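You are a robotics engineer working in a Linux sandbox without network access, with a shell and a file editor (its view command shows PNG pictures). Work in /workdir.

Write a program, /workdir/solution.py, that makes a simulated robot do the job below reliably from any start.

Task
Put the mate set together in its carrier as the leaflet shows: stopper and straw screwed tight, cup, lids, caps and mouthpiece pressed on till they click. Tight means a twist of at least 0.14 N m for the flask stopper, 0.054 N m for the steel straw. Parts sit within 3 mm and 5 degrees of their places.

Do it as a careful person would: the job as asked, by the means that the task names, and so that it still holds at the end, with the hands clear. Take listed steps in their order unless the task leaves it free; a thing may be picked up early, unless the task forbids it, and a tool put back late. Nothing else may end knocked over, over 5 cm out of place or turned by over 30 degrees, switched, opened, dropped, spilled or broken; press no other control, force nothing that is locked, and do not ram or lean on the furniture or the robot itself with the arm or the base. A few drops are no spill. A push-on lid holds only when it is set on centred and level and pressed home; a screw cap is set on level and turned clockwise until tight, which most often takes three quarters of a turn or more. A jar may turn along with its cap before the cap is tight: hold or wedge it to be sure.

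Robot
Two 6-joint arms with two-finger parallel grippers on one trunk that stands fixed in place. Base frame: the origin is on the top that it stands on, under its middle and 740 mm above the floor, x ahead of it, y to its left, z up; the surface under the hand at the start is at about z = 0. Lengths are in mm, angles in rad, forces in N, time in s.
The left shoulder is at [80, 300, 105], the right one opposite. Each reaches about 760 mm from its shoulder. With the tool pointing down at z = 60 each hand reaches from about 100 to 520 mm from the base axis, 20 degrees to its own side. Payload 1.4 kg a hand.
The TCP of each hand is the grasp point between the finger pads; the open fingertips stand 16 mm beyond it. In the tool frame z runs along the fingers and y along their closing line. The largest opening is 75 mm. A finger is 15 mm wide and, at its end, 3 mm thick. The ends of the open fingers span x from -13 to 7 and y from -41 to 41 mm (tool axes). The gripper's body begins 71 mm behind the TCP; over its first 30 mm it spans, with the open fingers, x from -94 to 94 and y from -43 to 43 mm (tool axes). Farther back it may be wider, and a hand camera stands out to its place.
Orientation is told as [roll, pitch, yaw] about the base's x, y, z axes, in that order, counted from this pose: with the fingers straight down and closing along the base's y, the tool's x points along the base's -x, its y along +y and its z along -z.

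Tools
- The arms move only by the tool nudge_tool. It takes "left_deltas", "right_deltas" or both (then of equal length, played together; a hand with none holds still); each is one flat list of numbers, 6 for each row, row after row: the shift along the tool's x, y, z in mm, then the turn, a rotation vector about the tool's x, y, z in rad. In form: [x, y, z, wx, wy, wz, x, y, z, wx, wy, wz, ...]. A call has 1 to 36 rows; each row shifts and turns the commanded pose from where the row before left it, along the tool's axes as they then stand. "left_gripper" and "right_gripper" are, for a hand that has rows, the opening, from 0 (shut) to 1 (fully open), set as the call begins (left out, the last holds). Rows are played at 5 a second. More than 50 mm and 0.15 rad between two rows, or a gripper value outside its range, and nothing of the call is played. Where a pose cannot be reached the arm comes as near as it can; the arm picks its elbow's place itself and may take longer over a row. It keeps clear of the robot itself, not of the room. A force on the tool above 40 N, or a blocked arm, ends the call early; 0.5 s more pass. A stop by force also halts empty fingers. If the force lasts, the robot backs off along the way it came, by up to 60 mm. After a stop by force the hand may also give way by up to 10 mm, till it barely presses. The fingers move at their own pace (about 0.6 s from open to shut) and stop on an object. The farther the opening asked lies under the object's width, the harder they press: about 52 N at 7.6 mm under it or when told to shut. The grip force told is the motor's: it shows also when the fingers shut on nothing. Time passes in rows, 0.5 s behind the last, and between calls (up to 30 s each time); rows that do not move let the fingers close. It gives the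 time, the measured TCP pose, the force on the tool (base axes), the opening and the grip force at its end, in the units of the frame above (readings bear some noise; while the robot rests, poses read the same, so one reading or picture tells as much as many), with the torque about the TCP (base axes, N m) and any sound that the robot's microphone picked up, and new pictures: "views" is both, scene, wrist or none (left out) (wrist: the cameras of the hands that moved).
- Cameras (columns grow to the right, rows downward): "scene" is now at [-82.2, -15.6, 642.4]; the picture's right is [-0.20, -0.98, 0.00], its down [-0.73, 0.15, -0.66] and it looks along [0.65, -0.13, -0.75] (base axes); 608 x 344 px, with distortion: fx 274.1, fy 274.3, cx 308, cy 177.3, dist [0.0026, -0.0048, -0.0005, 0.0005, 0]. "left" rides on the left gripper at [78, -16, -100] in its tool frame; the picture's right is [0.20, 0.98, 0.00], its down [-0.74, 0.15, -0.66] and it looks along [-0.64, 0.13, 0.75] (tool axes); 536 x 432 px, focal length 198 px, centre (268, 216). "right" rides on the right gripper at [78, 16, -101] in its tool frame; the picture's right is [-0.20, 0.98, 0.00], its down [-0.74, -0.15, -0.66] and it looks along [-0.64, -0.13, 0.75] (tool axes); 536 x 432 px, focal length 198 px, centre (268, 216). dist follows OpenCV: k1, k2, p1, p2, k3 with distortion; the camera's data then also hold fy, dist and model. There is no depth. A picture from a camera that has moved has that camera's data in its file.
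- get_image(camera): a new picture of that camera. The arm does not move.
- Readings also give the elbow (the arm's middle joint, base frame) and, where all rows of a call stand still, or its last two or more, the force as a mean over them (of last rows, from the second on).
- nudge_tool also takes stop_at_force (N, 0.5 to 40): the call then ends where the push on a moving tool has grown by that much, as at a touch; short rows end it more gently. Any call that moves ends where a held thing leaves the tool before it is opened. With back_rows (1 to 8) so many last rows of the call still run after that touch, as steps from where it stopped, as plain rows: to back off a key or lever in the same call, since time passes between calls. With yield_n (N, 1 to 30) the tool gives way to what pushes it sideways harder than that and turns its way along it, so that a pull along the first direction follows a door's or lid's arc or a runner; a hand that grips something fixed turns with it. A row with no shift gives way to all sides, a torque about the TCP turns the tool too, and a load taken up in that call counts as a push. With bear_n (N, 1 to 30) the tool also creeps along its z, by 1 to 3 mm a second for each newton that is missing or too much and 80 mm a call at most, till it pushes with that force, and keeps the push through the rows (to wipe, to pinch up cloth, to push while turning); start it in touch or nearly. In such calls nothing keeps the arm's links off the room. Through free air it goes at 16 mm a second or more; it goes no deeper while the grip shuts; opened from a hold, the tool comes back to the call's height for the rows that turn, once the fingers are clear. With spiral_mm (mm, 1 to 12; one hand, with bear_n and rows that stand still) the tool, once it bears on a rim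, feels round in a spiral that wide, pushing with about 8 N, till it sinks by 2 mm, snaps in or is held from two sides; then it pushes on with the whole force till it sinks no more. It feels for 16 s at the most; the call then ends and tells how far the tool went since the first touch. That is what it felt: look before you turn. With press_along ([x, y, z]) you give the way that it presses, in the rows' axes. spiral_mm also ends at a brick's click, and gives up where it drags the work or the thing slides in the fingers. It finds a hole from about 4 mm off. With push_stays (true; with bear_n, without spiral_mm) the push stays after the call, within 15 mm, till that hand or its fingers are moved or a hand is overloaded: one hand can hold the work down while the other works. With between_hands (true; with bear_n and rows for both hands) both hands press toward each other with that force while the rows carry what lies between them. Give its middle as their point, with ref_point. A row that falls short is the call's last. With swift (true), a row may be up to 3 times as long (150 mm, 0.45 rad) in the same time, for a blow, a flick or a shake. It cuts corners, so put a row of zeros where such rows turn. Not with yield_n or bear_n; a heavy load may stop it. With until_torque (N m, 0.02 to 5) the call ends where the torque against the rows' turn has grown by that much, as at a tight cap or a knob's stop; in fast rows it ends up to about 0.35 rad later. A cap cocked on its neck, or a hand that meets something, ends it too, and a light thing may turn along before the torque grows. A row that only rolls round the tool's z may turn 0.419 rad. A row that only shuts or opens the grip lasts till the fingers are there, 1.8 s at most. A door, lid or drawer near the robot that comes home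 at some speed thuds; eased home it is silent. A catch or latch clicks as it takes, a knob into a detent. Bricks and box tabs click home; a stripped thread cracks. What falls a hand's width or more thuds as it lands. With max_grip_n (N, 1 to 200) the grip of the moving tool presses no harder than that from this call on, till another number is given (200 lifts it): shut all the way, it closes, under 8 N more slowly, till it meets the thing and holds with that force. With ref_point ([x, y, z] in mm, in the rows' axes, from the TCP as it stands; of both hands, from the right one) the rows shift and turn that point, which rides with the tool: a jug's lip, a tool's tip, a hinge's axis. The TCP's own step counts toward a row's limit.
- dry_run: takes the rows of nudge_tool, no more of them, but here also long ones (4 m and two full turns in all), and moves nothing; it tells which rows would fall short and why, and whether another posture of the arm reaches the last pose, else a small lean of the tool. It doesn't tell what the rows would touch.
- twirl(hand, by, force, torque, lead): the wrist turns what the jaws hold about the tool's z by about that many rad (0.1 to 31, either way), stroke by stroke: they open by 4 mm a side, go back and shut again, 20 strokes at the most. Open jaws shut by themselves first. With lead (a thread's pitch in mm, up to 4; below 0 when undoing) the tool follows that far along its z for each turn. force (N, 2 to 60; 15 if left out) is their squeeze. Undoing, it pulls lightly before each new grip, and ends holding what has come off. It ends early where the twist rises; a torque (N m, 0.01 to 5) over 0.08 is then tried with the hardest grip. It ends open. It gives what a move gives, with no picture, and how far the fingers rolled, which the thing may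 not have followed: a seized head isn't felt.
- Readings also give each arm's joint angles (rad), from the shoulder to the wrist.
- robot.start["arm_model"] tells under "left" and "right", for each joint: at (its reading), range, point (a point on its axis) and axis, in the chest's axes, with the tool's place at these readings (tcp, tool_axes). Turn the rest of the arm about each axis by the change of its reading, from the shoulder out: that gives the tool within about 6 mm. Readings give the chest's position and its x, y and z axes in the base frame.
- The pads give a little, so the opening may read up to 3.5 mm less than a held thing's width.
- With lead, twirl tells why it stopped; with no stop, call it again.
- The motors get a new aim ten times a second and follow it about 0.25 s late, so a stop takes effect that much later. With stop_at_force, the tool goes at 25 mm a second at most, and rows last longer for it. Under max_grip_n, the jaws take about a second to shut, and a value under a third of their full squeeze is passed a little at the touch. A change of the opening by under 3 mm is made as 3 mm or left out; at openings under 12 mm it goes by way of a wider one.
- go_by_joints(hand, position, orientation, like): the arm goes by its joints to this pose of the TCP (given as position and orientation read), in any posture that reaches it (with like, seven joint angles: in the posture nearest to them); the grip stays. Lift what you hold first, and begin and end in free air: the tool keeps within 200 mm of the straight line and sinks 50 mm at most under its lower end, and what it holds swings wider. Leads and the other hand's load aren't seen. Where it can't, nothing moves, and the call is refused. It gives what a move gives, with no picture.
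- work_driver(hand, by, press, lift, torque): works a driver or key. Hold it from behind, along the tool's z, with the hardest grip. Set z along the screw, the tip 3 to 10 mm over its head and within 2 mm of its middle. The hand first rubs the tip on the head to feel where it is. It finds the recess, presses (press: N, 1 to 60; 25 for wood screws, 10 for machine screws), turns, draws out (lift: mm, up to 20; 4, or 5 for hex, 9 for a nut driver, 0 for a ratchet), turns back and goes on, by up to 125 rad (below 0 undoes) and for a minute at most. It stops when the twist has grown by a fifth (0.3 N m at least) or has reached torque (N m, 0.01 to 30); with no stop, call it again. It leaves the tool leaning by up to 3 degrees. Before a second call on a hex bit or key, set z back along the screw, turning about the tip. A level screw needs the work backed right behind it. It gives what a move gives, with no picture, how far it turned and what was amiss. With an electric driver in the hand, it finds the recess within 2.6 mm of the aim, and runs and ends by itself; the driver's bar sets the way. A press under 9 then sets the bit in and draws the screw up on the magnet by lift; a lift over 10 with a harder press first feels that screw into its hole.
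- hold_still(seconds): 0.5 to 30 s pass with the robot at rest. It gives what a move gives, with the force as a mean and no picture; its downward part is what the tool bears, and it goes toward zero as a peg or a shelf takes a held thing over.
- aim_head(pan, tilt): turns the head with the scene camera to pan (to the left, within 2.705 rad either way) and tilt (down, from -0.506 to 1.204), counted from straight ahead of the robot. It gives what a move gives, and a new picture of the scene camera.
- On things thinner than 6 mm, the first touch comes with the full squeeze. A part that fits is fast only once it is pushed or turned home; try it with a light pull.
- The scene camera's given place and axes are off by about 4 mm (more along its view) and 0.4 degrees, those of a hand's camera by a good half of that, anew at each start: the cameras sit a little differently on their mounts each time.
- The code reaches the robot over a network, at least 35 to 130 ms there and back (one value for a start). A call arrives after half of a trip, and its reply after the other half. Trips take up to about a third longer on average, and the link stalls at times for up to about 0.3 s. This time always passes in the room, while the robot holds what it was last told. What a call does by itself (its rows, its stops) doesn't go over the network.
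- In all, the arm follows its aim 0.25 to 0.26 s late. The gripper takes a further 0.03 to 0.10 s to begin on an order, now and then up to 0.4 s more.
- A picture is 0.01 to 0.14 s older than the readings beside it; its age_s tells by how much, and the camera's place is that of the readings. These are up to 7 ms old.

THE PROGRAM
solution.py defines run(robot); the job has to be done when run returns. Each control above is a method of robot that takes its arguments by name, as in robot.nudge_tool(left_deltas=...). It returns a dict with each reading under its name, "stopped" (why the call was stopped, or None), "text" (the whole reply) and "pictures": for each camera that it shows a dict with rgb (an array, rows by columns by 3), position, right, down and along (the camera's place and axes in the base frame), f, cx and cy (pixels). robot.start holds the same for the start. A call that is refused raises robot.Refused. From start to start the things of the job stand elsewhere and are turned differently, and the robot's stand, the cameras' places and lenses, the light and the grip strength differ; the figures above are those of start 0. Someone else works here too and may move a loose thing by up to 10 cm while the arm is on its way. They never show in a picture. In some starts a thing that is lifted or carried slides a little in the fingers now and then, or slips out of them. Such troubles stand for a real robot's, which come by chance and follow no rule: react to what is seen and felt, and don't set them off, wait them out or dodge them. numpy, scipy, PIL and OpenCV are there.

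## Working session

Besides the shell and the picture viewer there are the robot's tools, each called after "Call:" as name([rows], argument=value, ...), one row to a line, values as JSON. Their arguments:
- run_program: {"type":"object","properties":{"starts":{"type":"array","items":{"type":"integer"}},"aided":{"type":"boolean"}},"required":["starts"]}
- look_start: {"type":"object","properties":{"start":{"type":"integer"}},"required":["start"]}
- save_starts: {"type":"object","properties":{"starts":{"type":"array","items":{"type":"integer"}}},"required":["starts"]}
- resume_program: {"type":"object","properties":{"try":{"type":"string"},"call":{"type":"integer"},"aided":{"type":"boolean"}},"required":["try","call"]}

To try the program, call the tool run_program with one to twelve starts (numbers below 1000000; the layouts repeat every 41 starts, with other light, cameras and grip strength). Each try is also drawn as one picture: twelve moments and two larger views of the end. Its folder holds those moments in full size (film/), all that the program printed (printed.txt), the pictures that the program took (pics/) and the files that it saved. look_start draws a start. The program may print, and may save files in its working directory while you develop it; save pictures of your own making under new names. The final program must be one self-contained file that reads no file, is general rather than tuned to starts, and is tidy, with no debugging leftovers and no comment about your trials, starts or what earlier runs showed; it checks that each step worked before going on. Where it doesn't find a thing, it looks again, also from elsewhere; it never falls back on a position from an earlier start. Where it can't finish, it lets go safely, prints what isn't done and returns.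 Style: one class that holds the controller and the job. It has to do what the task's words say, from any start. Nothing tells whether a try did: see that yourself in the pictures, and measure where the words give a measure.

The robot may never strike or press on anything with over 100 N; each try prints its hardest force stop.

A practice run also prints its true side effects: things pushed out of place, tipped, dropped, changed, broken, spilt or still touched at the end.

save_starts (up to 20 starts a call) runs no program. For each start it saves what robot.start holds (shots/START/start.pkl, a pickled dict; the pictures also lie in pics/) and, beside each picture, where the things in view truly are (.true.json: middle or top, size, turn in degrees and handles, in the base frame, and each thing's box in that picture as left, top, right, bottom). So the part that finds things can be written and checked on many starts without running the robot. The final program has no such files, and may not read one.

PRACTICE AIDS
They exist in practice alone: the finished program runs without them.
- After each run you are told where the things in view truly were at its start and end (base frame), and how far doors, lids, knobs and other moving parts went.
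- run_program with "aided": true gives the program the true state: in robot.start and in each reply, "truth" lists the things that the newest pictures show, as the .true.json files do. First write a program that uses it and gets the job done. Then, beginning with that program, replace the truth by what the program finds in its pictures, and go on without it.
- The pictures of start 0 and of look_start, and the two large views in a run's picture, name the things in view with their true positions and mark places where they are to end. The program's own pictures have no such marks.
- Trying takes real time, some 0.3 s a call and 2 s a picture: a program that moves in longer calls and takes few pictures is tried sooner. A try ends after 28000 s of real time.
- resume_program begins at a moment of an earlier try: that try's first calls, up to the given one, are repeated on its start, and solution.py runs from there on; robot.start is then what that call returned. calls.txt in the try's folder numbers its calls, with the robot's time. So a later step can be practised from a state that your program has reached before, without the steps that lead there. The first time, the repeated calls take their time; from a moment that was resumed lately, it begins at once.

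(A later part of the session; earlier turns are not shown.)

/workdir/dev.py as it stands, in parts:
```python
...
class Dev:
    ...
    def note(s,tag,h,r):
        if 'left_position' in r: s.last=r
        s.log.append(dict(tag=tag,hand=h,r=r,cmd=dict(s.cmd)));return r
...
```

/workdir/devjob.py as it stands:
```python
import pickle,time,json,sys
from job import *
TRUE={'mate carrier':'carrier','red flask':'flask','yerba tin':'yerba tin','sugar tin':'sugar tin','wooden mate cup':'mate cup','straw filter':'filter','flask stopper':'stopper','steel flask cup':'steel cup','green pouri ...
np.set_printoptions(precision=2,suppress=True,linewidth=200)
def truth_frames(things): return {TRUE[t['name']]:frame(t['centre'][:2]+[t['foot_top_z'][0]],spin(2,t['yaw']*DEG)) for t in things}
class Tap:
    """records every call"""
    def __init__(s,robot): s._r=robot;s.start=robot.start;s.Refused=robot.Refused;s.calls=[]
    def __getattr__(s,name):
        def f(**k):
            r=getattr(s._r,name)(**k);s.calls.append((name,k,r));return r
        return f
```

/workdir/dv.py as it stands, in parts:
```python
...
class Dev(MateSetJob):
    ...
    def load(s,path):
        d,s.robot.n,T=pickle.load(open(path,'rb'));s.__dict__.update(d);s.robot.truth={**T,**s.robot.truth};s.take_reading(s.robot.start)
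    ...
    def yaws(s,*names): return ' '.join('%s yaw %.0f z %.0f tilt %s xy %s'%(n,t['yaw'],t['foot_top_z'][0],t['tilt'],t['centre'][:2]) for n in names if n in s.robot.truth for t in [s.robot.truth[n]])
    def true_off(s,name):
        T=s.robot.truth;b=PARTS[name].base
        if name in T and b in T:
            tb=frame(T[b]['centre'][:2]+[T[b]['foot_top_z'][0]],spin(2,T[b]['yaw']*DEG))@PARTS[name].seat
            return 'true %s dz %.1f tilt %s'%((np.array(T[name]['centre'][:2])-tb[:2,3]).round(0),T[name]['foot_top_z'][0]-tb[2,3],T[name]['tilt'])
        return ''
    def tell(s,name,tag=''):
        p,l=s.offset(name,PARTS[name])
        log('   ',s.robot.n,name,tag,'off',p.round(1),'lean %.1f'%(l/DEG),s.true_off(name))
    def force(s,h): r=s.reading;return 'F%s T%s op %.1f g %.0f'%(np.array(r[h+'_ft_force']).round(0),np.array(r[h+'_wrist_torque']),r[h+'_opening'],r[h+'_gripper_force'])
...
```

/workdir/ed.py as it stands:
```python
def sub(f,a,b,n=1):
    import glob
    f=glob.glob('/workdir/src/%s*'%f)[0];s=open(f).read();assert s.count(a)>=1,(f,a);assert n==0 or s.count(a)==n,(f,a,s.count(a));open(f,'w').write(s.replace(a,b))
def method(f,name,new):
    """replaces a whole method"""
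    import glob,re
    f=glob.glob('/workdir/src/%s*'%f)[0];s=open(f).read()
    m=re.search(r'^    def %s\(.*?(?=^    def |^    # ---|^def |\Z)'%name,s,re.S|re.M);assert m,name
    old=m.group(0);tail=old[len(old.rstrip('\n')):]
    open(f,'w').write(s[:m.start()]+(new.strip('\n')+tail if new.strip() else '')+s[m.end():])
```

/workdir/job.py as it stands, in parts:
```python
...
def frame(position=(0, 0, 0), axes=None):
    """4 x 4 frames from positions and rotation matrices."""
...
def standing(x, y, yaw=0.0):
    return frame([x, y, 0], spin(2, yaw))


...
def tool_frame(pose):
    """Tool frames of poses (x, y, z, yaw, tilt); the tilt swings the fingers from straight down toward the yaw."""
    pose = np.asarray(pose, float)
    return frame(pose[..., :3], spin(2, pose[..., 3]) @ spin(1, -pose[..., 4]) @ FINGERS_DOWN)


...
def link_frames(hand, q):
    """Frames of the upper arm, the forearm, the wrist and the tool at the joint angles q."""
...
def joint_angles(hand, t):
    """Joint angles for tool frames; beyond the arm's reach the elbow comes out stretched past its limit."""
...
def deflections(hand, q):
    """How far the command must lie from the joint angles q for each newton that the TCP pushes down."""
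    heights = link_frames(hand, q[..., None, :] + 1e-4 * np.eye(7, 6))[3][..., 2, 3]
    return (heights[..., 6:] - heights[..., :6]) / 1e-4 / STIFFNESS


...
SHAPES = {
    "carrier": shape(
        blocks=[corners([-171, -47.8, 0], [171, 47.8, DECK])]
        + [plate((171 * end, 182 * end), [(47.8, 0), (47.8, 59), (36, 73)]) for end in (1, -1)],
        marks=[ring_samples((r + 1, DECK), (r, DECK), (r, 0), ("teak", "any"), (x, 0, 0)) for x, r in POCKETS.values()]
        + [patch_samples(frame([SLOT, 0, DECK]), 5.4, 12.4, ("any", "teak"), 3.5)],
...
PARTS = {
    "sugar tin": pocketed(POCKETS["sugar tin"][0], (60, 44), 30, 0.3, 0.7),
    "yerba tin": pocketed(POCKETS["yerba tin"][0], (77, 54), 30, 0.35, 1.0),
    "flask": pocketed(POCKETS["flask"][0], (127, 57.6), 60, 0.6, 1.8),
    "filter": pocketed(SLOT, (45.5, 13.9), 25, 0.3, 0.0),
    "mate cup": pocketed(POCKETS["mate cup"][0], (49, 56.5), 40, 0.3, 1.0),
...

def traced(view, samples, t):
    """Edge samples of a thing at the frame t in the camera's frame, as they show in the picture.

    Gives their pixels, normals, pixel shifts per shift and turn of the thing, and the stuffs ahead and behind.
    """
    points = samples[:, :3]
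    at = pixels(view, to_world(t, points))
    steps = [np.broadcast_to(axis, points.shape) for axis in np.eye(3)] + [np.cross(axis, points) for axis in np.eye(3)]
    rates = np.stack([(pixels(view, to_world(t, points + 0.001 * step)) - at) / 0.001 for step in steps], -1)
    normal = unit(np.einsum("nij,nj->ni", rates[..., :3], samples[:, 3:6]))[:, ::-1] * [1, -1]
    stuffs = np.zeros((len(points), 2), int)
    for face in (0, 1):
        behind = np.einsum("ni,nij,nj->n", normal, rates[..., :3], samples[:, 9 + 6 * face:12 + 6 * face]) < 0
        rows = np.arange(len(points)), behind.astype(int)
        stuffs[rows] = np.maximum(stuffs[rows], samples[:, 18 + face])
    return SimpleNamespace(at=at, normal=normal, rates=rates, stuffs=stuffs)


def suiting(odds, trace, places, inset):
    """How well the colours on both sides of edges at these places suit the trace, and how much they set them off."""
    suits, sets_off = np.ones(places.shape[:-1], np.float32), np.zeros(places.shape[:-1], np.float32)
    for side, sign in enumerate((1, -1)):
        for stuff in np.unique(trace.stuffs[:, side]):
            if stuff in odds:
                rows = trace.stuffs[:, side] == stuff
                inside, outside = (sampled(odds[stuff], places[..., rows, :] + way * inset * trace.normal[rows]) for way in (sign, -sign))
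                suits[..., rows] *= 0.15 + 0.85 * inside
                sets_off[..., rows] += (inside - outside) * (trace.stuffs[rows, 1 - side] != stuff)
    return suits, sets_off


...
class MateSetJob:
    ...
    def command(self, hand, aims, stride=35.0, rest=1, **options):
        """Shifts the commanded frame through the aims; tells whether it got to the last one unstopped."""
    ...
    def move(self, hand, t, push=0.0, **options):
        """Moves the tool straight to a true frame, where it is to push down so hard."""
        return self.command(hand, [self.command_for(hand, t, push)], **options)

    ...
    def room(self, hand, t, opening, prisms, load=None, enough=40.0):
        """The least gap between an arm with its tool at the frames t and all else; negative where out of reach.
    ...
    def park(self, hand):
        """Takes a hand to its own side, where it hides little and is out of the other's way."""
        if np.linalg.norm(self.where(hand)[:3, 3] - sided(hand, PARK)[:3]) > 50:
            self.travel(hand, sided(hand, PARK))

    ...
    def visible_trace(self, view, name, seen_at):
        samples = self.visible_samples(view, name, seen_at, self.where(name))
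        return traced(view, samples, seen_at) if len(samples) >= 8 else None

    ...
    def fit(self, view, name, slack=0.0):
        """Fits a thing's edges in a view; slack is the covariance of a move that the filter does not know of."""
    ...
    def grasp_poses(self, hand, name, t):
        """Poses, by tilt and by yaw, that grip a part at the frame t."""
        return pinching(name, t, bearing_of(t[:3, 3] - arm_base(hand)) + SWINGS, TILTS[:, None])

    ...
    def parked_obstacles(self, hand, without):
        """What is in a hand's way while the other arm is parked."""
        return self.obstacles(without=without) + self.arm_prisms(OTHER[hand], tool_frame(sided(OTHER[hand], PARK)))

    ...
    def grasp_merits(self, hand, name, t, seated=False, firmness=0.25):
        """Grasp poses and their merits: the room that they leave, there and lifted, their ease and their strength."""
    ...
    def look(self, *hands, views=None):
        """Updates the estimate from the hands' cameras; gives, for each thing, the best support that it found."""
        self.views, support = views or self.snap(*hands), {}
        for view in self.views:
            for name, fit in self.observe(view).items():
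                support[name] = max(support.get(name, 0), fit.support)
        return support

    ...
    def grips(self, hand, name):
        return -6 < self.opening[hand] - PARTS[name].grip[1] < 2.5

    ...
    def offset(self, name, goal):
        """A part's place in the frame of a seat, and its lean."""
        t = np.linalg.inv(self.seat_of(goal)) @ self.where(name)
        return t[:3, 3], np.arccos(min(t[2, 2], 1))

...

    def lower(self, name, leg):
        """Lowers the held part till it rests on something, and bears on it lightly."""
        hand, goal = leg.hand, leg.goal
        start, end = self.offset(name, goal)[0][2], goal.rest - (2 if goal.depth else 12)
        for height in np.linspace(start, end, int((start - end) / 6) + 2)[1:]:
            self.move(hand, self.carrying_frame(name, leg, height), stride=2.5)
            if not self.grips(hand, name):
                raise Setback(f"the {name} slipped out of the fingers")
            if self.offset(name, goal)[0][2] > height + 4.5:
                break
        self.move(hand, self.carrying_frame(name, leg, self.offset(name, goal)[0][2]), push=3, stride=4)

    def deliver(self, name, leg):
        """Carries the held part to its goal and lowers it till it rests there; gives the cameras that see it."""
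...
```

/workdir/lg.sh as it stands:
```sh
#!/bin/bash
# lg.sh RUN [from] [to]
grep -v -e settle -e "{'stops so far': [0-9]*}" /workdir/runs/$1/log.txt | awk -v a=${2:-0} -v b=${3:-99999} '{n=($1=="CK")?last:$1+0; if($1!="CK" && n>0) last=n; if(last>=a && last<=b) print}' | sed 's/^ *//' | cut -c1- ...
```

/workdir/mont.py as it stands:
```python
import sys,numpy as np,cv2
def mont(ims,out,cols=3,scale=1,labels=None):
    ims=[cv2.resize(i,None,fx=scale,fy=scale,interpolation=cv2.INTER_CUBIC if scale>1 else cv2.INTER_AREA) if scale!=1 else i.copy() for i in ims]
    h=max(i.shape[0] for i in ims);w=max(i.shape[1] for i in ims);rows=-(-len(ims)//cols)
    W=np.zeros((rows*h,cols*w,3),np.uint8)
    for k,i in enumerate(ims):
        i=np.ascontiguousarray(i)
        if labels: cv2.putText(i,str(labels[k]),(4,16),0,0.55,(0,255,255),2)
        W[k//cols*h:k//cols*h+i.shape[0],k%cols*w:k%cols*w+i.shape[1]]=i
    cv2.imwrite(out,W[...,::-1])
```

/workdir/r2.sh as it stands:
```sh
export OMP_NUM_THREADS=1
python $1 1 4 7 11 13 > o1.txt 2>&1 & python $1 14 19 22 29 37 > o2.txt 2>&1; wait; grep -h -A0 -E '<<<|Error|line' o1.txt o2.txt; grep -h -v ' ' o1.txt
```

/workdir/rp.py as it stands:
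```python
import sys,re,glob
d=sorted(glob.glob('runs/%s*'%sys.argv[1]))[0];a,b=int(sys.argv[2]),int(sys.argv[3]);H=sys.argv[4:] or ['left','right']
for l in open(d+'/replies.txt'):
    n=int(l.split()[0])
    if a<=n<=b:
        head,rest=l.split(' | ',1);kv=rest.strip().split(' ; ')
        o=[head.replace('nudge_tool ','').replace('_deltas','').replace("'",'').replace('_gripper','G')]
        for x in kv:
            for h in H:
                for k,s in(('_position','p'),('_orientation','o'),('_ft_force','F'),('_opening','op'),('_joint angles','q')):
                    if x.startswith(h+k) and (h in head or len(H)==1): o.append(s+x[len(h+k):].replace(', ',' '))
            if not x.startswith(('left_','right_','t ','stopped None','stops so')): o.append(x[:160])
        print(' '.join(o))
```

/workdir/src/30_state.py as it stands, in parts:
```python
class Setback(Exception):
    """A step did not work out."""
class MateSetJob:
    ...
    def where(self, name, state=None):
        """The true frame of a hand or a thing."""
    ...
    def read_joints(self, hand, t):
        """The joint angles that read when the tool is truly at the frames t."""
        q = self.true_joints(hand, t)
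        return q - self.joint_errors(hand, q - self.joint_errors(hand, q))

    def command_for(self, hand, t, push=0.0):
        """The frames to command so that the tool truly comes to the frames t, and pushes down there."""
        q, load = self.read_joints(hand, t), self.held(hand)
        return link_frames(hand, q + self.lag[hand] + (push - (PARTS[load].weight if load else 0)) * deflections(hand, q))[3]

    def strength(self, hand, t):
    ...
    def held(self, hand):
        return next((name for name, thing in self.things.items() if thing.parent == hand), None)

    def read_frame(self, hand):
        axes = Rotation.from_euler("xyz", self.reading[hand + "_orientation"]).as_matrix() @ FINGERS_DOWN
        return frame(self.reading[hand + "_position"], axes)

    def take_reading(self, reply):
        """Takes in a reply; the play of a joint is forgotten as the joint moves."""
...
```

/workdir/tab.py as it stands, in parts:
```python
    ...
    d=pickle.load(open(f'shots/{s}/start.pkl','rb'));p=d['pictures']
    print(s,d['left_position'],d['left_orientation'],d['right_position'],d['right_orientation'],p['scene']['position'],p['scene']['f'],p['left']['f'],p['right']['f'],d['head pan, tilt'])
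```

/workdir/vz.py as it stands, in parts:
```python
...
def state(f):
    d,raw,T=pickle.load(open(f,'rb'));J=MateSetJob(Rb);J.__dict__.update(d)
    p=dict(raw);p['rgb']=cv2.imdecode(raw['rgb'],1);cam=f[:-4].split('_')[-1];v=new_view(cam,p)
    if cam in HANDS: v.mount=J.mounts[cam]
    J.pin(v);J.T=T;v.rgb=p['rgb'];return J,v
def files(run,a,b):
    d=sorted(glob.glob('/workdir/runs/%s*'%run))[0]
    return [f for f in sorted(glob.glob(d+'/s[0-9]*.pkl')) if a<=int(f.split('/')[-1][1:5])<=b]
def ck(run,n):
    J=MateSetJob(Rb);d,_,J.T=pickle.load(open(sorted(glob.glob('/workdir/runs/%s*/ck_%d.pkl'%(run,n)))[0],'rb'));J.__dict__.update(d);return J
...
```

```bash
cd /workdir && cat >> dv.py <<'EOF'
def from_view(robot,path):
    J=Dev(robot);d,raw,T=pickle.load(open(path,'rb'));J.__dict__.update(d);J.robot.n=int(path.split('/')[-1][1:5]);J.robot.truth={**T,**J.robot.truth};J.take_reading(J.robot.start);return J
EOF
cat > solution.py <<'EOF'
import sys,os
os.environ['OMP_NUM_THREADS']='1'
sys.path.insert(0,'/workdir')
from dv import *
def run(robot):
    J=from_view(robot,'/workdir/runs/028_start34/s0353_right.pkl');h='right';R=J.robot
    def show(tag,r=None):
        if r: J.take_reading(r);print(tag,'TEXT',re.sub(r'\n(left|right|chest|head|t:|truth)[^\n]*','',r['text'])[:500])
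        p,l=J.offset('straw',PARTS['straw']);print(tag,p.round(1),'lean %.1f'%(l/DEG),J.true_off('straw'),J.force(h),'t %.1f'%J.reading['t'],J.reading[h+'_position'],J.reading[h+'_orientation'],J.yaws('filter'))
    show('start')
    down=(-J.read_frame(h)[2,:3]).tolist()
    r=R.nudge_tool(right_deltas=[0.0]*6*4,bear_n=5,spiral_mm=4,press_along=down);show('spiral',r)
    J.look('right','left');show('looked')
    r=R.go_by_joints(hand=h,position=J.reading[h+'_position'],orientation=J.reading[h+'_orientation']);show('gbj',r)
    J.aim[h]=J.read_frame(h)
    J.command(h,[frame(25*UP)@J.aim[h]]);show('up 25')
    J.look('right','left');show('looked')
    # out-of-reach semantics, with the left hand
    J.park('left');h='left';print(J.reading['left_position'],J.reading['left_orientation'],J.reading['left_joint angles'])
    for k,rows in enumerate(([0,0,0,0,0.14,0]*6,[0,0,0,0,-0.14,0]*6,[0,0,0,0,-0.14,0]*6,[0,0,0,0,0.14,0]*6)):
        r=R.nudge_tool(left_deltas=[float(x) for x in rows]);print(k,r['left_position'],r['left_orientation'],r['left_joint angles'],r['stopped'],re.sub(r'\n(left|right|chest|head|t:|truth)[^\n]*','',r['text'])[:400])
EOF
```

```text
(no output)
```

Call:
resume_program(try="028_start34", call=353, aided=true)

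```text
start 34: the program ran to its end; ended at 864 s after 10 calls; force stops 0; side effects: ms straw is still touched; picture: runs/029_start34/film.png
truly, at the start (base frame, mm): mate carrier middle [252.0, -196.0, 37.0], turned 89.0 degrees; red flask middle [468.0, 351.0, 93.0], turned -89.0 degrees; yerba tin middle [215.0, 244.0, 50.0], turned -78.0 degrees; sugar tin middle [402.0, -514.0, 39.0], turned -164.0 degrees; wooden mate cup middle [372.0, -124.0, 44.0], turned -71.0 degrees; straw filter middle [451.0, -215.0, 26.0], turned 125.0 degrees; flask stopper middle [506.0, -21.0, 16.0], turned -8.0 degrees; steel flask cup middle [312.0, 57.0, 27.0], turned 175.0 degrees; green pouring lid middle [545.0, 184.0, 21.0], turned 86.0 degrees; green spout cap middle [422.0, 46.0, 9.0], turned -157.0 degrees; yellow pouring lid middle [523.0, -485.0, 21.0], turned 37.0 degrees; yellow spout cap middle [680.0, -495.0, 9.0], turned 141.0 degrees; steel straw middle [381.0, -351.0, 72.0], turned -110.0 degrees; blue mouthpiece middle [365.0, -398.0, 42.0], turned -110.0 degrees; straw holder middle [381.0, -351.0, 20.0], turned -20.0 degrees; leaflet middle [661.0, -151.0, 133.0], turned -91.0 degrees
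truly, at the end (base frame, mm): mate carrier middle [252.0, -196.0, 37.0], turned 89.0 degrees; red flask middle [249.0, -319.0, 107.0], turned -171.0 degrees; yerba tin middle [251.0, -243.0, 64.0], turned -99.0 degrees; sugar tin middle [254.0, -172.0, 53.0], turned -95.0 degrees; wooden mate cup middle [254.0, -104.0, 58.0], turned -45.0 degrees; straw filter middle [255.0, -51.0, 40.0], turned 89.0 degrees; flask stopper middle [506.0, -21.0, 16.0], turned -8.0 degrees; steel flask cup middle [312.0, 57.0, 27.0], turned 175.0 degrees; green pouring lid middle [545.0, 184.0, 21.0], turned 86.0 degrees; green spout cap middle [422.0, 46.0, 9.0], turned -157.0 degrees; yellow pouring lid middle [523.0, -485.0, 21.0], turned 37.0 degrees; yellow spout cap middle [169.0, 152.0, 9.0], turned -125.0 degrees; steel straw middle [257.0, -49.0, 154.0], turned 9.0 degrees; blue mouthpiece middle [365.0, -398.0, 42.0], turned -110.0 degrees; straw holder middle [381.0, -351.0, 20.0], turned -20.0 degrees; leaflet middle [661.0, -151.0, 133.0], turned -91.0 degrees
start [ 1.5 -0.1  7.6] lean 1.0 true [1. 1.] dz 7.8 tilt 2 F[-1. -1.  1.] T[ 0.01 -0.04 -0.02] op 14.1 g 32 t 828.4 [251.2, -49.3, 154.3] [0.014, -0.373, 1.255] filter yaw 89 z 14 tilt 1 xy [256.0, -50.0]
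spiral TEXT t: 845.6
the right tool went since the first touch: [-0.2, -0.1, -0.5]
spiral [ 5.9 -1.8  7.1] lean 3.8 true [1. 1.] dz 7.8 tilt 4 F[-1. -0.  7.] T[ 0.02 -0.06  0.  ] op 14.1 g 33 t 845.6 [250.6, -48.4, 153.5] [-0.005, -0.419, 1.278] filter yaw 89 z 13 tilt 5 xy [256.0, -49.0]
looked [ 2.5 -1.8  7.6] lean 6.8 true [1. 1.] dz 7.8 tilt 4 F[-0. -0.  7.] T[ 0.02 -0.03 -0.08] op 14.1 g 33 t 846.4 [250.6, -48.4, 153.5] [-0.005, -0.419, 1.278] filter yaw 89 z 13 tilt 5 xy [256.0, -49.0]
gbj TEXT t: 848.0
gbj [ 3.2 -2.3  8.7] lean 7.0 true [1. 1.] dz 7.8 tilt 4 F[2. 2. 5.] T[-0.1   0.01 -0.01] op 14.1 g 32 t 848.0 [250.9, -48.0, 154.5] [-0.007, -0.423, 1.277] filter yaw 89 z 13 tilt 6 xy [256.0, -49.0]
up 25 [ 0.8 -1.6 32.8] lean 6.9 true [2. 2.] dz 30.8 tilt 4 F[-2. -2. -2.] T[ 0.02 -0.02  0.  ] op 14.1 g 33 t 849.0 [251.3, -49.6, 178.5] [-0.007, -0.421, 1.276] filter yaw 89 z 14 tilt 0 xy [255.0, -51.0]
looked [ 0.9 -1.  32.1] lean 6.9 true [2. 2.] dz 30.8 tilt 4 F[-2. -1. -3.] T[ 0.06 -0.02  0.  ] op 14.1 g 32 t 849.8 [251.4, -49.6, 178.5] [-0.007, -0.421, 1.276] filter yaw 89 z 14 tilt 0 xy [255.0, -51.0]
[175.0, 670.2, 318.6] [0.036, -0.885, 1.248] [-1.255, -0.012, 0.0, 1.255, 1.014, 1.602, -0.005]
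0 [175.4, 672.2, 318.8] [0.03, -0.635, 1.265] [-1.257, 0.354, 0.0, 0.63, 1.522, 1.606, 0.007] None t: 858.6
1 [172.6, 671.7, 316.7] [0.18, -1.452, 1.111] [-1.262, -0.443, 0.0, 2.075, 0.056, 1.602, -0.017] None t: 860.5
2 [173.1, 669.4, 321.3] [3.108, -0.93, -1.829] [-1.271, -0.211, 0.0, 2.658, -1.517, 1.571, -0.024] None t: 862.3
3 [172.0, 669.6, 316.3] [0.134, -1.372, 1.155] [-1.26, -0.412, 0.0, 1.984, 0.195, 1.602, -0.021] None t: 864.1
```

```bash
cd /workdir && python rp.py 028_start34 400 406 right | cut -c1-130; python rp.py 028_start34 436 472 right | grep -v "right: 8}" | cut -c1-130 | grep -v "left:" | tail -22; ./lg.sh 028_start34 425 475 | cut -c1-140; python rp.py 028_start34 306 311 right | cut -c1-130
```

```text
400 {right: 8} p [381.9 -352.8 122.4] o [0.03 -0.323 -0.813] F [1.9 0.8 -0.5] op 13.9 q [-0.154 0.084 0.0 1.738 1.044 1.744 0.63]
401 {views: wrist, right: 1, left: 1} p [381.9 -352.9 122.4] o [0.03 -0.323 -0.813] F [1.5 -0.7 1.1] op 13.9 q [-0.154 0.084 0.0 1
402 {right: 4} p [381.1 -352.6 115.9] o [0.028 -0.321 -0.814] F [2.2 0.9 0.6] op 13.9 q [-0.154 0.082 0.0 1.766 1.018 1.742 0.63]
403 {right: 4} p [381.1 -352.7 111.7] o [0.032 -0.325 -0.813] F [1.5 -0.2 0.2] op 13.9 q [-0.154 0.08 0.0 1.785 0.998 1.742 0.63]
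404 {right: 4} p [381.7 -353.1 111.2] o [0.033 -0.327 -0.815] F [1.5 0.0 5.2] op 13.9 q [-0.155 0.08 0.0 1.787 0.993 1.742 0.63]
405 {right: 3} p [381.2 -352.6 111.0] o [0.033 -0.33 -0.812] F [-0.5 0.5 2.5] op 13.9 q [-0.154 0.075 0.0 1.794 0.988 1.742 0.628]
406 {views: wrist, right: 1, left: 1} p [381.2 -352.6 111.0] o [0.033 -0.33 -0.812] F [-0.9 -0.5 2.1] op 13.9 q [-0.154 0.075 0.0 
436 {right: 5} p [379.6 -352.0 130.1] o [0.026 -0.316 -0.799] F [-2.6 0.1 -2.4] op 13.9 q [-0.154 0.082 0.0 1.71 1.08 1.738 0.62]
444 {right: 3} p [380.7 -353.3 121.1] o [0.031 -0.326 -0.81] F [0.6 0.7 0.0] op 13.9 q [-0.155 0.075 0.0 1.752 1.031 1.742 0.625]
445 {right: 4} p [380.0 -353.1 118.5] o [0.031 -0.325 -0.808] F [2.0 0.1 3.7] op 13.9 q [-0.155 0.073 0.0 1.765 1.023 1.74 0.625]
446 {right: 4} p [379.6 -352.8 112.8] o [0.033 -0.326 -0.81] F [0.6 0.3 0.5] op 13.9 q [-0.155 0.072 0.0 1.791 0.997 1.74 0.623]
447 {right: 4} p [379.9 -352.9 111.3] o [0.035 -0.326 -0.81] F [1.1 0.6 4.0] op 13.9 q [-0.155 0.072 0.0 1.798 0.99 1.74 0.623]
448 {right: 3} p [379.9 -353.0 111.2] o [0.031 -0.323 -0.808] F [-0.9 0.4 2.3] op 13.9 q [-0.157 0.075 0.0 1.792 0.995 1.738 0.623
450 {right: 5} p [380.1 -352.7 130.0] o [0.031 -0.321 -0.806] F [-1.1 -0.3 -1.6] op 13.9 q [-0.155 0.077 0.0 1.716 1.072 1.738 0.6
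451 {right: 4} p [379.4 -352.0 158.8] o [0.035 -0.325 -0.804] F [-1.5 0.2 -1.7] op 13.9 q [-0.154 0.077 0.0 1.604 1.18 1.738 0.621
453 {right: 7} p [380.6 -350.0 133.7] o [0.028 -0.326 -0.801] F [0.4 -0.3 0.3] op 13.9 q [-0.145 0.077 0.0 1.702 1.086 1.745 0.628
464 {right: 4} p [379.6 -352.3 116.9] o [0.026 -0.318 -0.805] F [2.3 -0.5 -0.9] op 13.9 q [-0.154 0.082 0.0 1.763 1.026 1.74 0.623
465 {right: 4} p [379.5 -352.7 111.4] o [0.031 -0.32 -0.808] F [-2.0 0.6 -0.9] op 13.9 q [-0.157 0.077 0.0 1.791 0.998 1.738 0.623
466 {right: 4} p [379.7 -352.8 106.7] o [0.031 -0.321 -0.808] F [1.3 1.2 0.3] op 13.9 q [-0.155 0.077 0.0 1.808 0.979 1.738 0.623]
467 {right: 4} p [379.3 -352.6 101.9] o [0.033 -0.323 -0.808] F [0.6 1.4 0.6] op 13.9 q [-0.155 0.077 0.0 1.829 0.958 1.738 0.623]
468 {right: 4} p [379.7 -352.1 98.0] o [0.033 -0.323 -0.806] F [0.3 0.3 1.3] op 13.9 q [-0.154 0.077 0.0 1.843 0.941 1.738 0.623]
469 {right: 3} p [379.3 -352.6 97.1] o [0.033 -0.323 -0.808] F [-0.2 0.4 1.0] op 13.9 q [-0.155 0.079 0.0 1.847 0.939 1.737 0.623]
471 {right: 2} p [379.7 -351.1 97.4] o [0.03 -0.325 -0.805] F [0.3 -0.3 1.1] op 13.9 q [-0.15 0.079 0.0 1.845 0.941 1.742 0.625]
472 {rightG: 0.4053333333333333, right: 2} p [379.2 -351.2 96.8] o [0.03 -0.323 -0.804] F [1.7 0.0 0.9] op 30.9 q [-0.15 0.079 0.0
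430 straw lined up 2 cams off [-297.3 -134.2  -26.2] lean 1.3 true [ 125. -301.] dz -25.2 tilt 1
434 straw lowered F[3. 2. 4.] T[-0.01  0.1  -0.05] op 13.9 g 32 off [-298.1 -132.6  -37.7] lean 1.2 true [ 124. -301.] dz -36.2 tilt 1
443 straw lined up 2 cams off [-297.5 -133.8  -23.5] lean 1.2 true [ 124. -302.] dz -22.2 tilt 1
448 straw lowered F[-1.  0.  2.] T[0.   0.   0.01] op 13.9 g 32 off [-297.6 -132.4  -37.8] lean 1.3 true [ 124. -301.] dz -36.2 tilt 1
450 FAILED set_down the straw does not go into its place
463 straw lined up 2 cams off [-297.4 -134.1  -26.6] lean 1.5 true [ 124. -301.] dz -25.2 tilt 1
469 straw lowered F[-0.  0.  1.] T[-0.05  0.04 -0.05] op 13.9 g 32 off [-297.9 -131.8  -52.2] lean 1.3 true [ 123. -301.] dz -50.2 tilt 1
470 straw delivered off [-297.2 -132.8  -51.6] lean 1.3 true [ 123. -301.] dz -50.2 tilt 1
CK recover call 475 1090s wait 857 cpu 116 t 1074 rss 327
475 ASSEMBLE straw
306 {right: 8} p [382.3 -351.2 97.6] o [0.032 -0.328 -0.813] F [-0.1 0.9 0.6] op 30.2 q [-0.148 0.086 0.0 1.836 0.939 1.745 0.635]
307 {right: 8} p [380.5 -351.1 95.6] o [0.021 -0.326 -0.807] F [0.0 -0.4 0.7] op 30.2 q [-0.145 0.086 0.0 1.843 0.939 1.752 0.634]
308 {views: wrist, right: 1} p [380.4 -351.1 95.6] o [0.021 -0.326 -0.807] F [1.1 -1.2 0.2] op 30.2 q [-0.145 0.086 0.0 1.843 0.93
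309 {max_grip_n: 35, rightG: 0.0, right: 2} p [380.6 -351.0 94.3] o [0.021 -0.325 -0.804] F [-1.6 -0.2 -0.4] op 14.1 q [-0.145 0.0
310 {right: 5} p [380.5 -350.9 130.2] o [0.014 -0.316 -0.801] F [-0.6 0.8 -1.6] op 14.1 q [-0.145 0.089 0.0 1.7 1.089 1.751 0.63]
311 {views: wrist, right: 1} p [380.5 -350.9 130.2] o [0.014 -0.316 -0.801] F [-0.4 0.5 -0.9] op 14.1 q [-0.145 0.089 0.0 1.7 1.08
```

```bash
cd /workdir && cp -r src src_ctx10 && cat > /tmp/e.py <<'EOF'
from ed import *
method('60','lower','''    def lower(self, name, leg):
        """Lowers the held part straight down till it rests on something, and bears on it lightly."""
        hand, goal, top = leg.hand, leg.goal, self.where(leg.hand)
        self.lag[hand] += joint_angles(hand, self.aim[hand]) - joint_angles(hand, self.command_for(hand, top))
        start, end = self.offset(name, goal)[0][2], goal.rest - (2 if goal.depth else 12)
        for height in np.linspace(start, end, int((start - end) / 6) + 2)[1:]:
            self.move(hand, frame((height - start) * UP) @ top, stride=2.5)
            if not self.grips(hand, name):
                raise Setback(f"the {name} slipped out of the fingers")
            if self.offset(name, goal)[0][2] > height + 4.5:
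                break
        self.move(hand, frame((self.offset(name, goal)[0][2] - start) * UP) @ top, push=3, stride=4)
''')
sub('30','''        q, load = self.read_joints(hand, t), self.held(hand)
        return link_frames(hand, q + self.lag[hand] + (push - (PARTS[load].weight if load else 0)) * deflections(hand, q))[3]''',
'''        q, load = self.read_joints(hand, t), self.held(hand)
        q = q + self.lag[hand] + (push - (PARTS[load].weight if load else 0)) * deflections(hand, q)
        return link_frames(hand, q.clip(JOINT_LOW + 0.006, JOINT_HIGH - 0.006))[3]''')
EOF
python /tmp/e.py; ./lg.sh 028_start36 500 600 | grep -v stroke | cut -c1-160; grep -E "^(5[2-9][0-9]) " runs/028_start36/fits.txt | grep -o -E "^[0-9]+ \w+|(stopper|flask):[^ ]*" | paste -sd' ' | fold -w 200 | head
```

```text
520 !! stopped in row 6 (right hand): the torque grew by the amount asked; the commanded pose is now the measured one
525 !! stopped in row 3 (right hand): the torque grew by the amount asked; the commanded pose is now the measured one
532 SETBACK stopper : the stopper does not sit in its place |  | missed {'stopper'}
CK recover call 534 1314s wait 1104 cpu 102 t 1284 rss 329
534 ASSEMBLE stopper
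541 SETBACK stopper : the stopper is not where it was |  | missed {'stopper'}
CK recover call 543 1338s wait 1122 cpu 109 t 1313 rss 329
543 ASSEMBLE stopper
548 SETBACK stopper : the stopper is not where it was |  | missed {'stopper'}
CK recover call 550 1354s wait 1132 cpu 114 t 1326 rss 329
550 ASSEMBLE stopper
555 SETBACK stopper : the stopper is not where it was |  | missed {'stopper'}
CK recover call 557 1368s wait 1141 cpu 119 t 1341 rss 329
557 ASSEMBLE stopper
560 SETBACK stopper : the stopper is not where it was |  | missed {'stopper'}
CK recover call 562 1380s wait 1148 cpu 124 t 1351 rss 329
562 ASSEMBLE stopper
565 SETBACK stopper : the stopper is not where it was |  | missed {'stopper'}
CK recover call 567 1391s wait 1154 cpu 129 t 1362 rss 329
567 ASSEMBLE yellow lid
568 plan right merit 14.0 [ 447.67 -190.33   27.12    0.28    0.2 ] [163.15  59.5  112.2    1.29   0.2 ] sugar tin 0.3s
583 picked F[ 0.  0. -1.] T[0.01 0.02 0.  ] op 42.4 g 43 yellow lid yaw -79 z 33 tilt 1 xy [448.0, -191.0] pinch [-0.1 -0.  17.5]
594 yellow lid lined up 1 cams off [ 0.2 -0.1 10. ] lean 0.5 true [0. 0.] dz 9.6 tilt 0
597 yellow lid lowered F[0. 0. 3.] T[ 0.   -0.02 -0.01] op 42.4 g 42 off [ 0.3 -0.6  0.9] lean 0.7 true [1. 0.] dz 0.6 tilt 0
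598 yellow lid delivered off [ 0.9 -0.4  0.8] lean 0.7 true [1. 0.] dz 0.6 tilt 0
532 right flask:98/0.61/0.5 stopper:62/0.51/0.9! 535 scene flask:117/0.78/1.4 stopper:52/0.70/0.4 539 right flask:102/0.60/0.6 stopper:62/0.31/1.1! 541 right flask:108/0.67/0.6 stopper:63/0.28/0.7! 54
4 scene flask:118/0.77/1.0 stopper:42/0.80/0.4 546 right flask:103/0.60/0.5 stopper:62/0.30/0.8! 548 right flask:107/0.70/0.4 stopper:63/0.30/0.7! 551 scene flask:118/0.74/0.8 stopper:45/0.77/0.1 553 
right flask:103/0.60/0.6 stopper:62/0.30/1.0! 555 right flask:107/0.70/0.3 stopper:63/0.28/0.9! 558 scene flask:118/0.74/0.8 stopper:45/0.81/0.1 560 right flask:104/0.65/0.6 stopper:62/0.30/0.9! 563 s
cene flask:118/0.76/0.7 stopper:48/0.85/0.2 565 right flask:104/0.63/0.6 stopper:62/0.29/0.9! 568 scene flask:118/0.76/0.4 stopper:50/0.85/0.3 570 right 573 right 576 right 580 right 583 right 585 rig
ht 590 right 594 right 598 right
```

```bash
cd /workdir && grep -E "^(4[6-9][0-9]|5[0-3][0-9]) " runs/028_start36/fits.txt | grep stopper | sed -E 's/^([0-9]+ \w+).*(stopper:[^ ]*).*/\1 \2/' | paste -sd' ' | fold -w 200; python vz.py 028_start36 490 548 stopper 5 45
```

```text
470 right stopper:76/0.32/1.3! 486 right stopper:75/0.32/0.7! 502 right stopper:73/0.26/2.6! 518 right stopper:67/0.19/1.0! 532 right stopper:62/0.51/0.9! 535 scene stopper:52/0.70/0.4 539 right stopp
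er:62/0.31/1.1!
```

View /workdir/v/a.png

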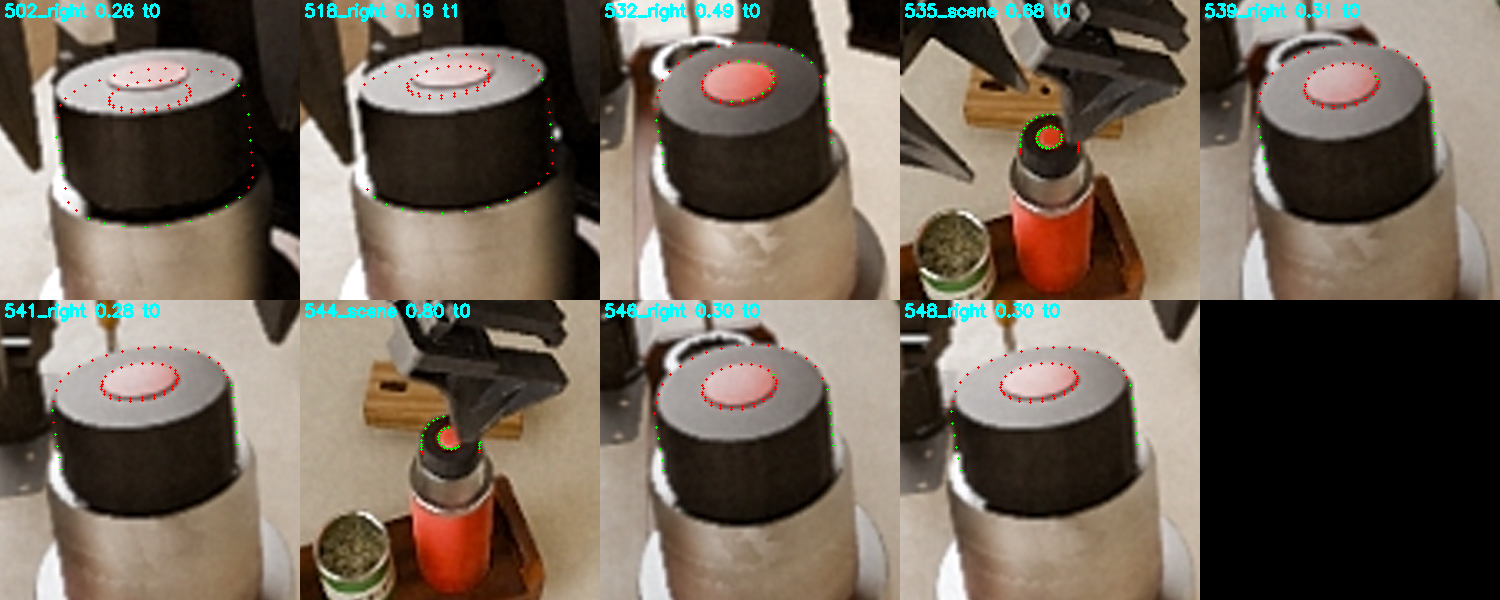

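```bash
cd /workdir && cat > /tmp/e.py <<'EOF'
from ed import *
sub('25','''def traced(view, samples, t):
    """Edge samples of a thing at the frame t in the camera's frame, as they show in the picture.

    Gives their pixels, normals, pixel shifts per shift and turn of the thing, and the stuffs ahead and behind.
    """''','''def traced(view, samples, t, glare=0.0):
    """Edge samples of a thing at the frame t in the camera's frame, as they show in the picture.

    Gives their pixels, normals, pixel shifts per shift and turn of the thing, the stuffs ahead and behind, and for
    these how well any colour suits them, since a top face may glare.
    """''')
sub('25','''    stuffs = np.zeros((len(points), 2), int)
''','''    stuffs, pardon = np.zeros((len(points), 2), int), np.zeros((len(points), 2), np.float32)
''')
sub('25','''samples[:, 18 + face])
    return SimpleNamespace(at=at, normal=normal, rates=rates, stuffs=stuffs)''','''samples[:, 18 + face])
        pardon[rows] = np.maximum(pardon[rows], glare * (samples[:, 8 + 6 * face] > 0.9) * (samples[:, 18 + face] > 0))
    return SimpleNamespace(at=at, normal=normal, rates=rates, stuffs=stuffs, pardon=pardon)''')
sub('25','''suits[..., rows] *= 0.15 + 0.85 * inside''','''suits[..., rows] *= np.maximum(0.15 + 0.85 * inside, trace.pardon[rows, side])''')
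sub('50','''return traced(view, samples, seen_at) if len''','''return traced(view, samples, seen_at, 0.6) if len''')
EOF
python /tmp/e.py; python build.py; cat build.py devjob.py | head -40; cat > t16.py <<'EOF'
"""support of fits at the true place and at an empty place"""
import sys
from vz import *
rng=np.random.default_rng(0);S={}
for run in sys.argv[1:]:
    F=files(run,40,9999)
    for f in [F[k] for k in rng.permutation(len(F))[:25]]:
        J,v=state(f)
        for n in J.things:
            if n not in PARTS: continue
            a=J.fit(v,n)
            if not a or a.count<25: continue
            keep=J.things[n];J.things[n]=SimpleNamespace(parent=keep.parent,local=keep.local@standing(2.5*SHAPES[n].radius+8,0));b=J.fit(v,n);J.things[n]=keep
            S.setdefault(n,[]).append((a.support,b.support if b and b.count>=25 else np.nan))
for n,x in S.items():
    x=np.array(x);print('%-11s %3d true p5 %.2f p50 %.2f | gone p50 %.2f p90 %.2f max %.2f'%(n,len(x),*np.percentile(x[:,0],[5,50]),*np.nanpercentile(x[:,1],[50,90,100])))
EOF
python t16.py 028_start36 028_start34 028_start19 028_start46; python - <<'EOF'
from vz import *
for f in files('028_start36',470,548):
    J,v=state(f);F=J.fit(v,'stopper');print(f[-15:-4],F and round(F.support,2),end='; ')
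EOF
```

```text
import glob
s=''.join(open(f).read() for f in sorted(glob.glob('/workdir/src/*.py')))
open('/workdir/job.py','w').write(s)
import pickle,time,json,sys
from job import *
TRUE={'mate carrier':'carrier','red flask':'flask','yerba tin':'yerba tin','sugar tin':'sugar tin','wooden mate cup':'mate cup','straw filter':'filter','flask stopper':'stopper','steel flask cup':'steel cup','green pouring lid':'green lid','green spout cap':'green cap','yellow pouring lid':'yellow lid','yellow spout cap':'yellow cap','steel straw':'straw','blue mouthpiece':'mouthpiece','straw holder':'holder','leaflet':'leaflet'}
np.set_printoptions(precision=2,suppress=True,linewidth=200)
def truth_frames(things): return {TRUE[t['name']]:frame(t['centre'][:2]+[t['foot_top_z'][0]],spin(2,t['yaw']*DEG)) for t in things}
class Tap:
    """records every call"""
    def __init__(s,robot): s._r=robot;s.start=robot.start;s.Refused=robot.Refused;s.calls=[]
    def __getattr__(s,name):
        def f(**k):
            r=getattr(s._r,name)(**k);s.calls.append((name,k,r));return r
        return f
straw        50 true p5 0.06 p50 0.67 | gone p50 0.19 p90 0.32 max 0.69
mouthpiece   41 true p5 0.24 p50 0.78 | gone p50 0.05 p90 0.44 max 0.57
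mate cup     53 true p5 0.56 p50 0.76 | gone p50 0.13 p90 0.35 max 0.54
green cap    41 true p5 0.82 p50 0.99 | gone p50 0.06 p90 0.23 max 0.78
green lid    37 true p5 0.63 p50 0.75 | gone p50 0.06 p90 0.22 max 0.27
yerba tin    48 true p5 0.60 p50 0.74 | gone p50 0.11 p90 0.21 max 0.28
sugar tin    54 true p5 0.52 p50 0.72 | gone p50 0.15 p90 0.31 max 0.45
flask        52 true p5 0.70 p50 0.78 | gone p50 0.14 p90 0.39 max 0.60
filter       39 true p5 0.50 p50 0.72 | gone p50 0.22 p90 0.40 max 0.77
yellow cap   43 true p5 0.62 p50 0.93 | gone p50 0.05 p90 0.19 max 0.26
stopper      38 true p5 0.57 p50 0.91 | gone p50 0.06 p90 0.12 max 0.20
steel cup    49 true p5 0.52 p50 0.76 | gone p50 0.09 p90 0.20 max 0.38
yellow lid   45 true p5 0.65 p50 0.75 | gone p50 0.05 p90 0.26 max 0.38
s0470_right 0.55; s0486_right 0.47; s0502_right 0.51; s0518_right 0.39; s0532_right 0.71; s0535_scene 0.84; s0539_right 0.61; s0541_right 0.56; s0544_scene 0.91; s0546_right 0.58; s0548_right 0.59; 
```

```bash
cd /workdir && ls runs/028_start23/ck*; ./lg.sh 028_start23 0 90 | cut -c1-150 | head -20; cat > /tmp/t.py <<'EOF'
from vz import *
import glob
n=sorted(int(f.split('_')[-1][:-4]) for f in glob.glob('runs/028_start23/ck_*.pkl'))[0]
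J=ck('028_start23',n)
for k in J.things: print(k,J.where(k)[:2,3].round(0),end='; ')
print()
name='yellow lid'
for h in HANDS:
    p,m=J.grasp_merits(h,name,J.where(name));print(h,m.max())
    p=J.grasp_poses(h,name,J.where(name))
    if h=='right':
        print(J.room(h,tool_frame(p),60,[],enough=14).round(0)[:,5:14].astype(int))
        print(J.room(h,tool_frame(p),60,J.parked_obstacles(h,[name]),enough=14).round(0)[:,5:14].astype(int))
EOF
python /tmp/t.py 2>&1 || PYTHONPATH=. python /tmp/t.py
```

```text
runs/028_start23/ck_110.pkl
runs/028_start23/ck_161.pkl
runs/028_start23/ck_205.pkl
runs/028_start23/ck_237.pkl
runs/028_start23/ck_343.pkl
runs/028_start23/ck_42.pkl
runs/028_start23/ck_492.pkl
runs/028_start23/ck_495.pkl
runs/028_start23/ck_498.pkl
runs/028_start23/ck_501.pkl
runs/028_start23/ck_570.pkl
runs/028_start23/ck_573.pkl
runs/028_start23/ck_576.pkl
runs/028_start23/ck_579.pkl
runs/028_start23/ck_582.pkl
runs/028_start23/ck_74.pkl
2 out of reach: right hand out of reach, approached as far as the arm can: row 13 (row 13: joint 4 at its end (1 is at the shoulder); short by 13.0 mm
2 !! {'right hand out of reach, approached as far as the arm can': 'row 13 (row 13: joint 4 at its end (1 is at the shoulder); short by 13.0 mm and 0.
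27 SEARCH filter filter yaw 20 z 0 tilt 0 xy [548.0, -611.0]
33 found filter yellow lid:93
33 SEARCH yellow lid yellow lid yaw -138 z 0 tilt 0 xy [518.0, -809.0]
42 relocated yellow lid by 94 yellow lid yaw -138 z 0 tilt 0 xy [518.0, -809.0] [ 522.89 -811.  ]
42 found yellow lid 
survey 
CK survey call 42 153s wait 76 cpu 29 t 131 rss 343
42 plan right merit 11.6 [ 543.98 -605.99   54.58   -0.97    0.6 ] [ 217.01 -460.23   68.58    0.43    0.6 ] carrier 0.2s
42 plan right merit 13.2 [ 344.79 -227.2    59.52    1.06    0.3 ] [ 217.11 -401.17   73.51   -0.98    0.3 ] carrier 0.1s
42 plan right merit 12.8 [ 475.73 -417.79   93.46   -0.28    0.3 ] [ 219.92 -455.89  143.71   -0.57    0.3 ] filter 0.1s
42 plan right merit 12.8 [ 341.17 -342.91   32.58   -0.97    0.6 ] [ 200.87 -192.43  217.78    1.07    0.6 ] flask 0.2s
42 plan left merit 13.2 [516.61  48.4   26.43  -0.5    0.4 ] [287.22  33.26  26.43  -0.87   0.4 ] None 1.8s
42 plan left merit 12.8 [ 347.47 -110.32   41.66   -0.96    0.8 ] [ 201.64 -179.43  212.66   -1.28    0.8 ] flask 0.1s
42 plan right merit 12.7 [ 475.53 -466.99   51.13   -0.38    0.4 ] [ 219.58 -454.66  194.13   -0.77    0.4 ] straw 0.1s
42 plan right merit 14.0 [ 462.98 -555.79   21.58   -0.57    0.2 ] [ 212.05 -335.04  135.98   -0.23    0.2 ] yellow lid 0.1s
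42 plan right merit 9.2 [268.17 -78.37  19.87  -0.8    0.6 ] [ 205.1  -269.78  156.18    0.83    0.6 ] green lid 0.3s
42 ASSEMBLE sugar tin
43 plan right merit 13.5 [ 395.51 -461.04   70.51   -0.45    0.3 ] [ 212.18 -333.2    84.51   -0.83    0.3 ] carrier 0.1s
carrier [ 213. -311.]; flask [ 514. -139.]; leaflet [ 671. -197.]; holder [ 478. -418.]; straw [ 478. -418.]; mouthpiece [ 479. -469.]; mate cup [ 346. -224.]; green cap [272. -83.]; green lid [520.  46.]; yerba tin [500. 179.]; yellow cap [ 465. -557.]; sugar tin [ 398. -462.]; yellow lid [ 523. -811.]; stopper [ 345. -348.]; steel cup [ 352. -117.]; filter [ 547. -611.]; 
left -99.0
right -99.0
[[-34 -34 -34 -34 -34 -34 -34 -34 -34]
 [-34 -34 -34 -34 -34 -34 -34 -34 -34]
 [-34 -34 -34 -34 -34 -34 -34 -34 -34]
 [-34 -34 -34 -34 -34 -34 -34 -34 -34]
 [-34 -34 -34 -34 -34 -34 -34 -34 -34]
 [-34 -34 -34 -34 -34 -34 -34 -34 -34]
 [-34 -34 -34 -34 -34 -34 -34 -34 -34]
 [-34 -34 -34 -34 -34 -34 -34 -34 -34]
 [-34 -34 -34 -34 -34 -34 -34 -34 -34]
 [-34 -34 -34  -2  -4  -4 -34 -34 -34]
 [-34 -34 -18 -18 -18 -18 -18 -34 -34]
 [-34 -33 -33 -33 -33 -33 -33 -33 -34]
 [-34 -47 -47 -47 -47 -47 -47 -47 -34]
 [-61 -61 -61 -61 -61 -61 -61 -61 -61]]
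[[-34 -34 -34 -34 -34 -34 -34 -34 -34]
 [-34 -34 -34 -34 -34 -34 -34 -34 -34]
 [-34 -34 -34 -34 -34 -34 -34 -34 -34]
 [-34 -34 -34 -34 -34 -34 -34 -34 -34]
 [-34 -34 -34 -34 -34 -34 -34 -34 -34]
 [-34 -34 -34 -34 -34 -34 -34 -34 -34]
 [-34 -34 -34 -34 -34 -34 -34 -34 -34]
 [-34 -34 -34 -34 -34 -34 -34 -34 -34]
 [-34 -34 -34 -34 -34 -34 -34 -34 -34]
 [-34 -34 -34  -2  -4  -4 -34 -34 -34]
 [-34 -34 -18 -18 -18 -18 -18 -34 -34]
 [-34 -33 -33 -33 -33 -33 -33 -33 -34]
 [-34 -47 -47 -47 -47 -47 -47 -47 -34]
 [-61 -61 -61 -61 -61 -61 -61 -61 -61]]
```

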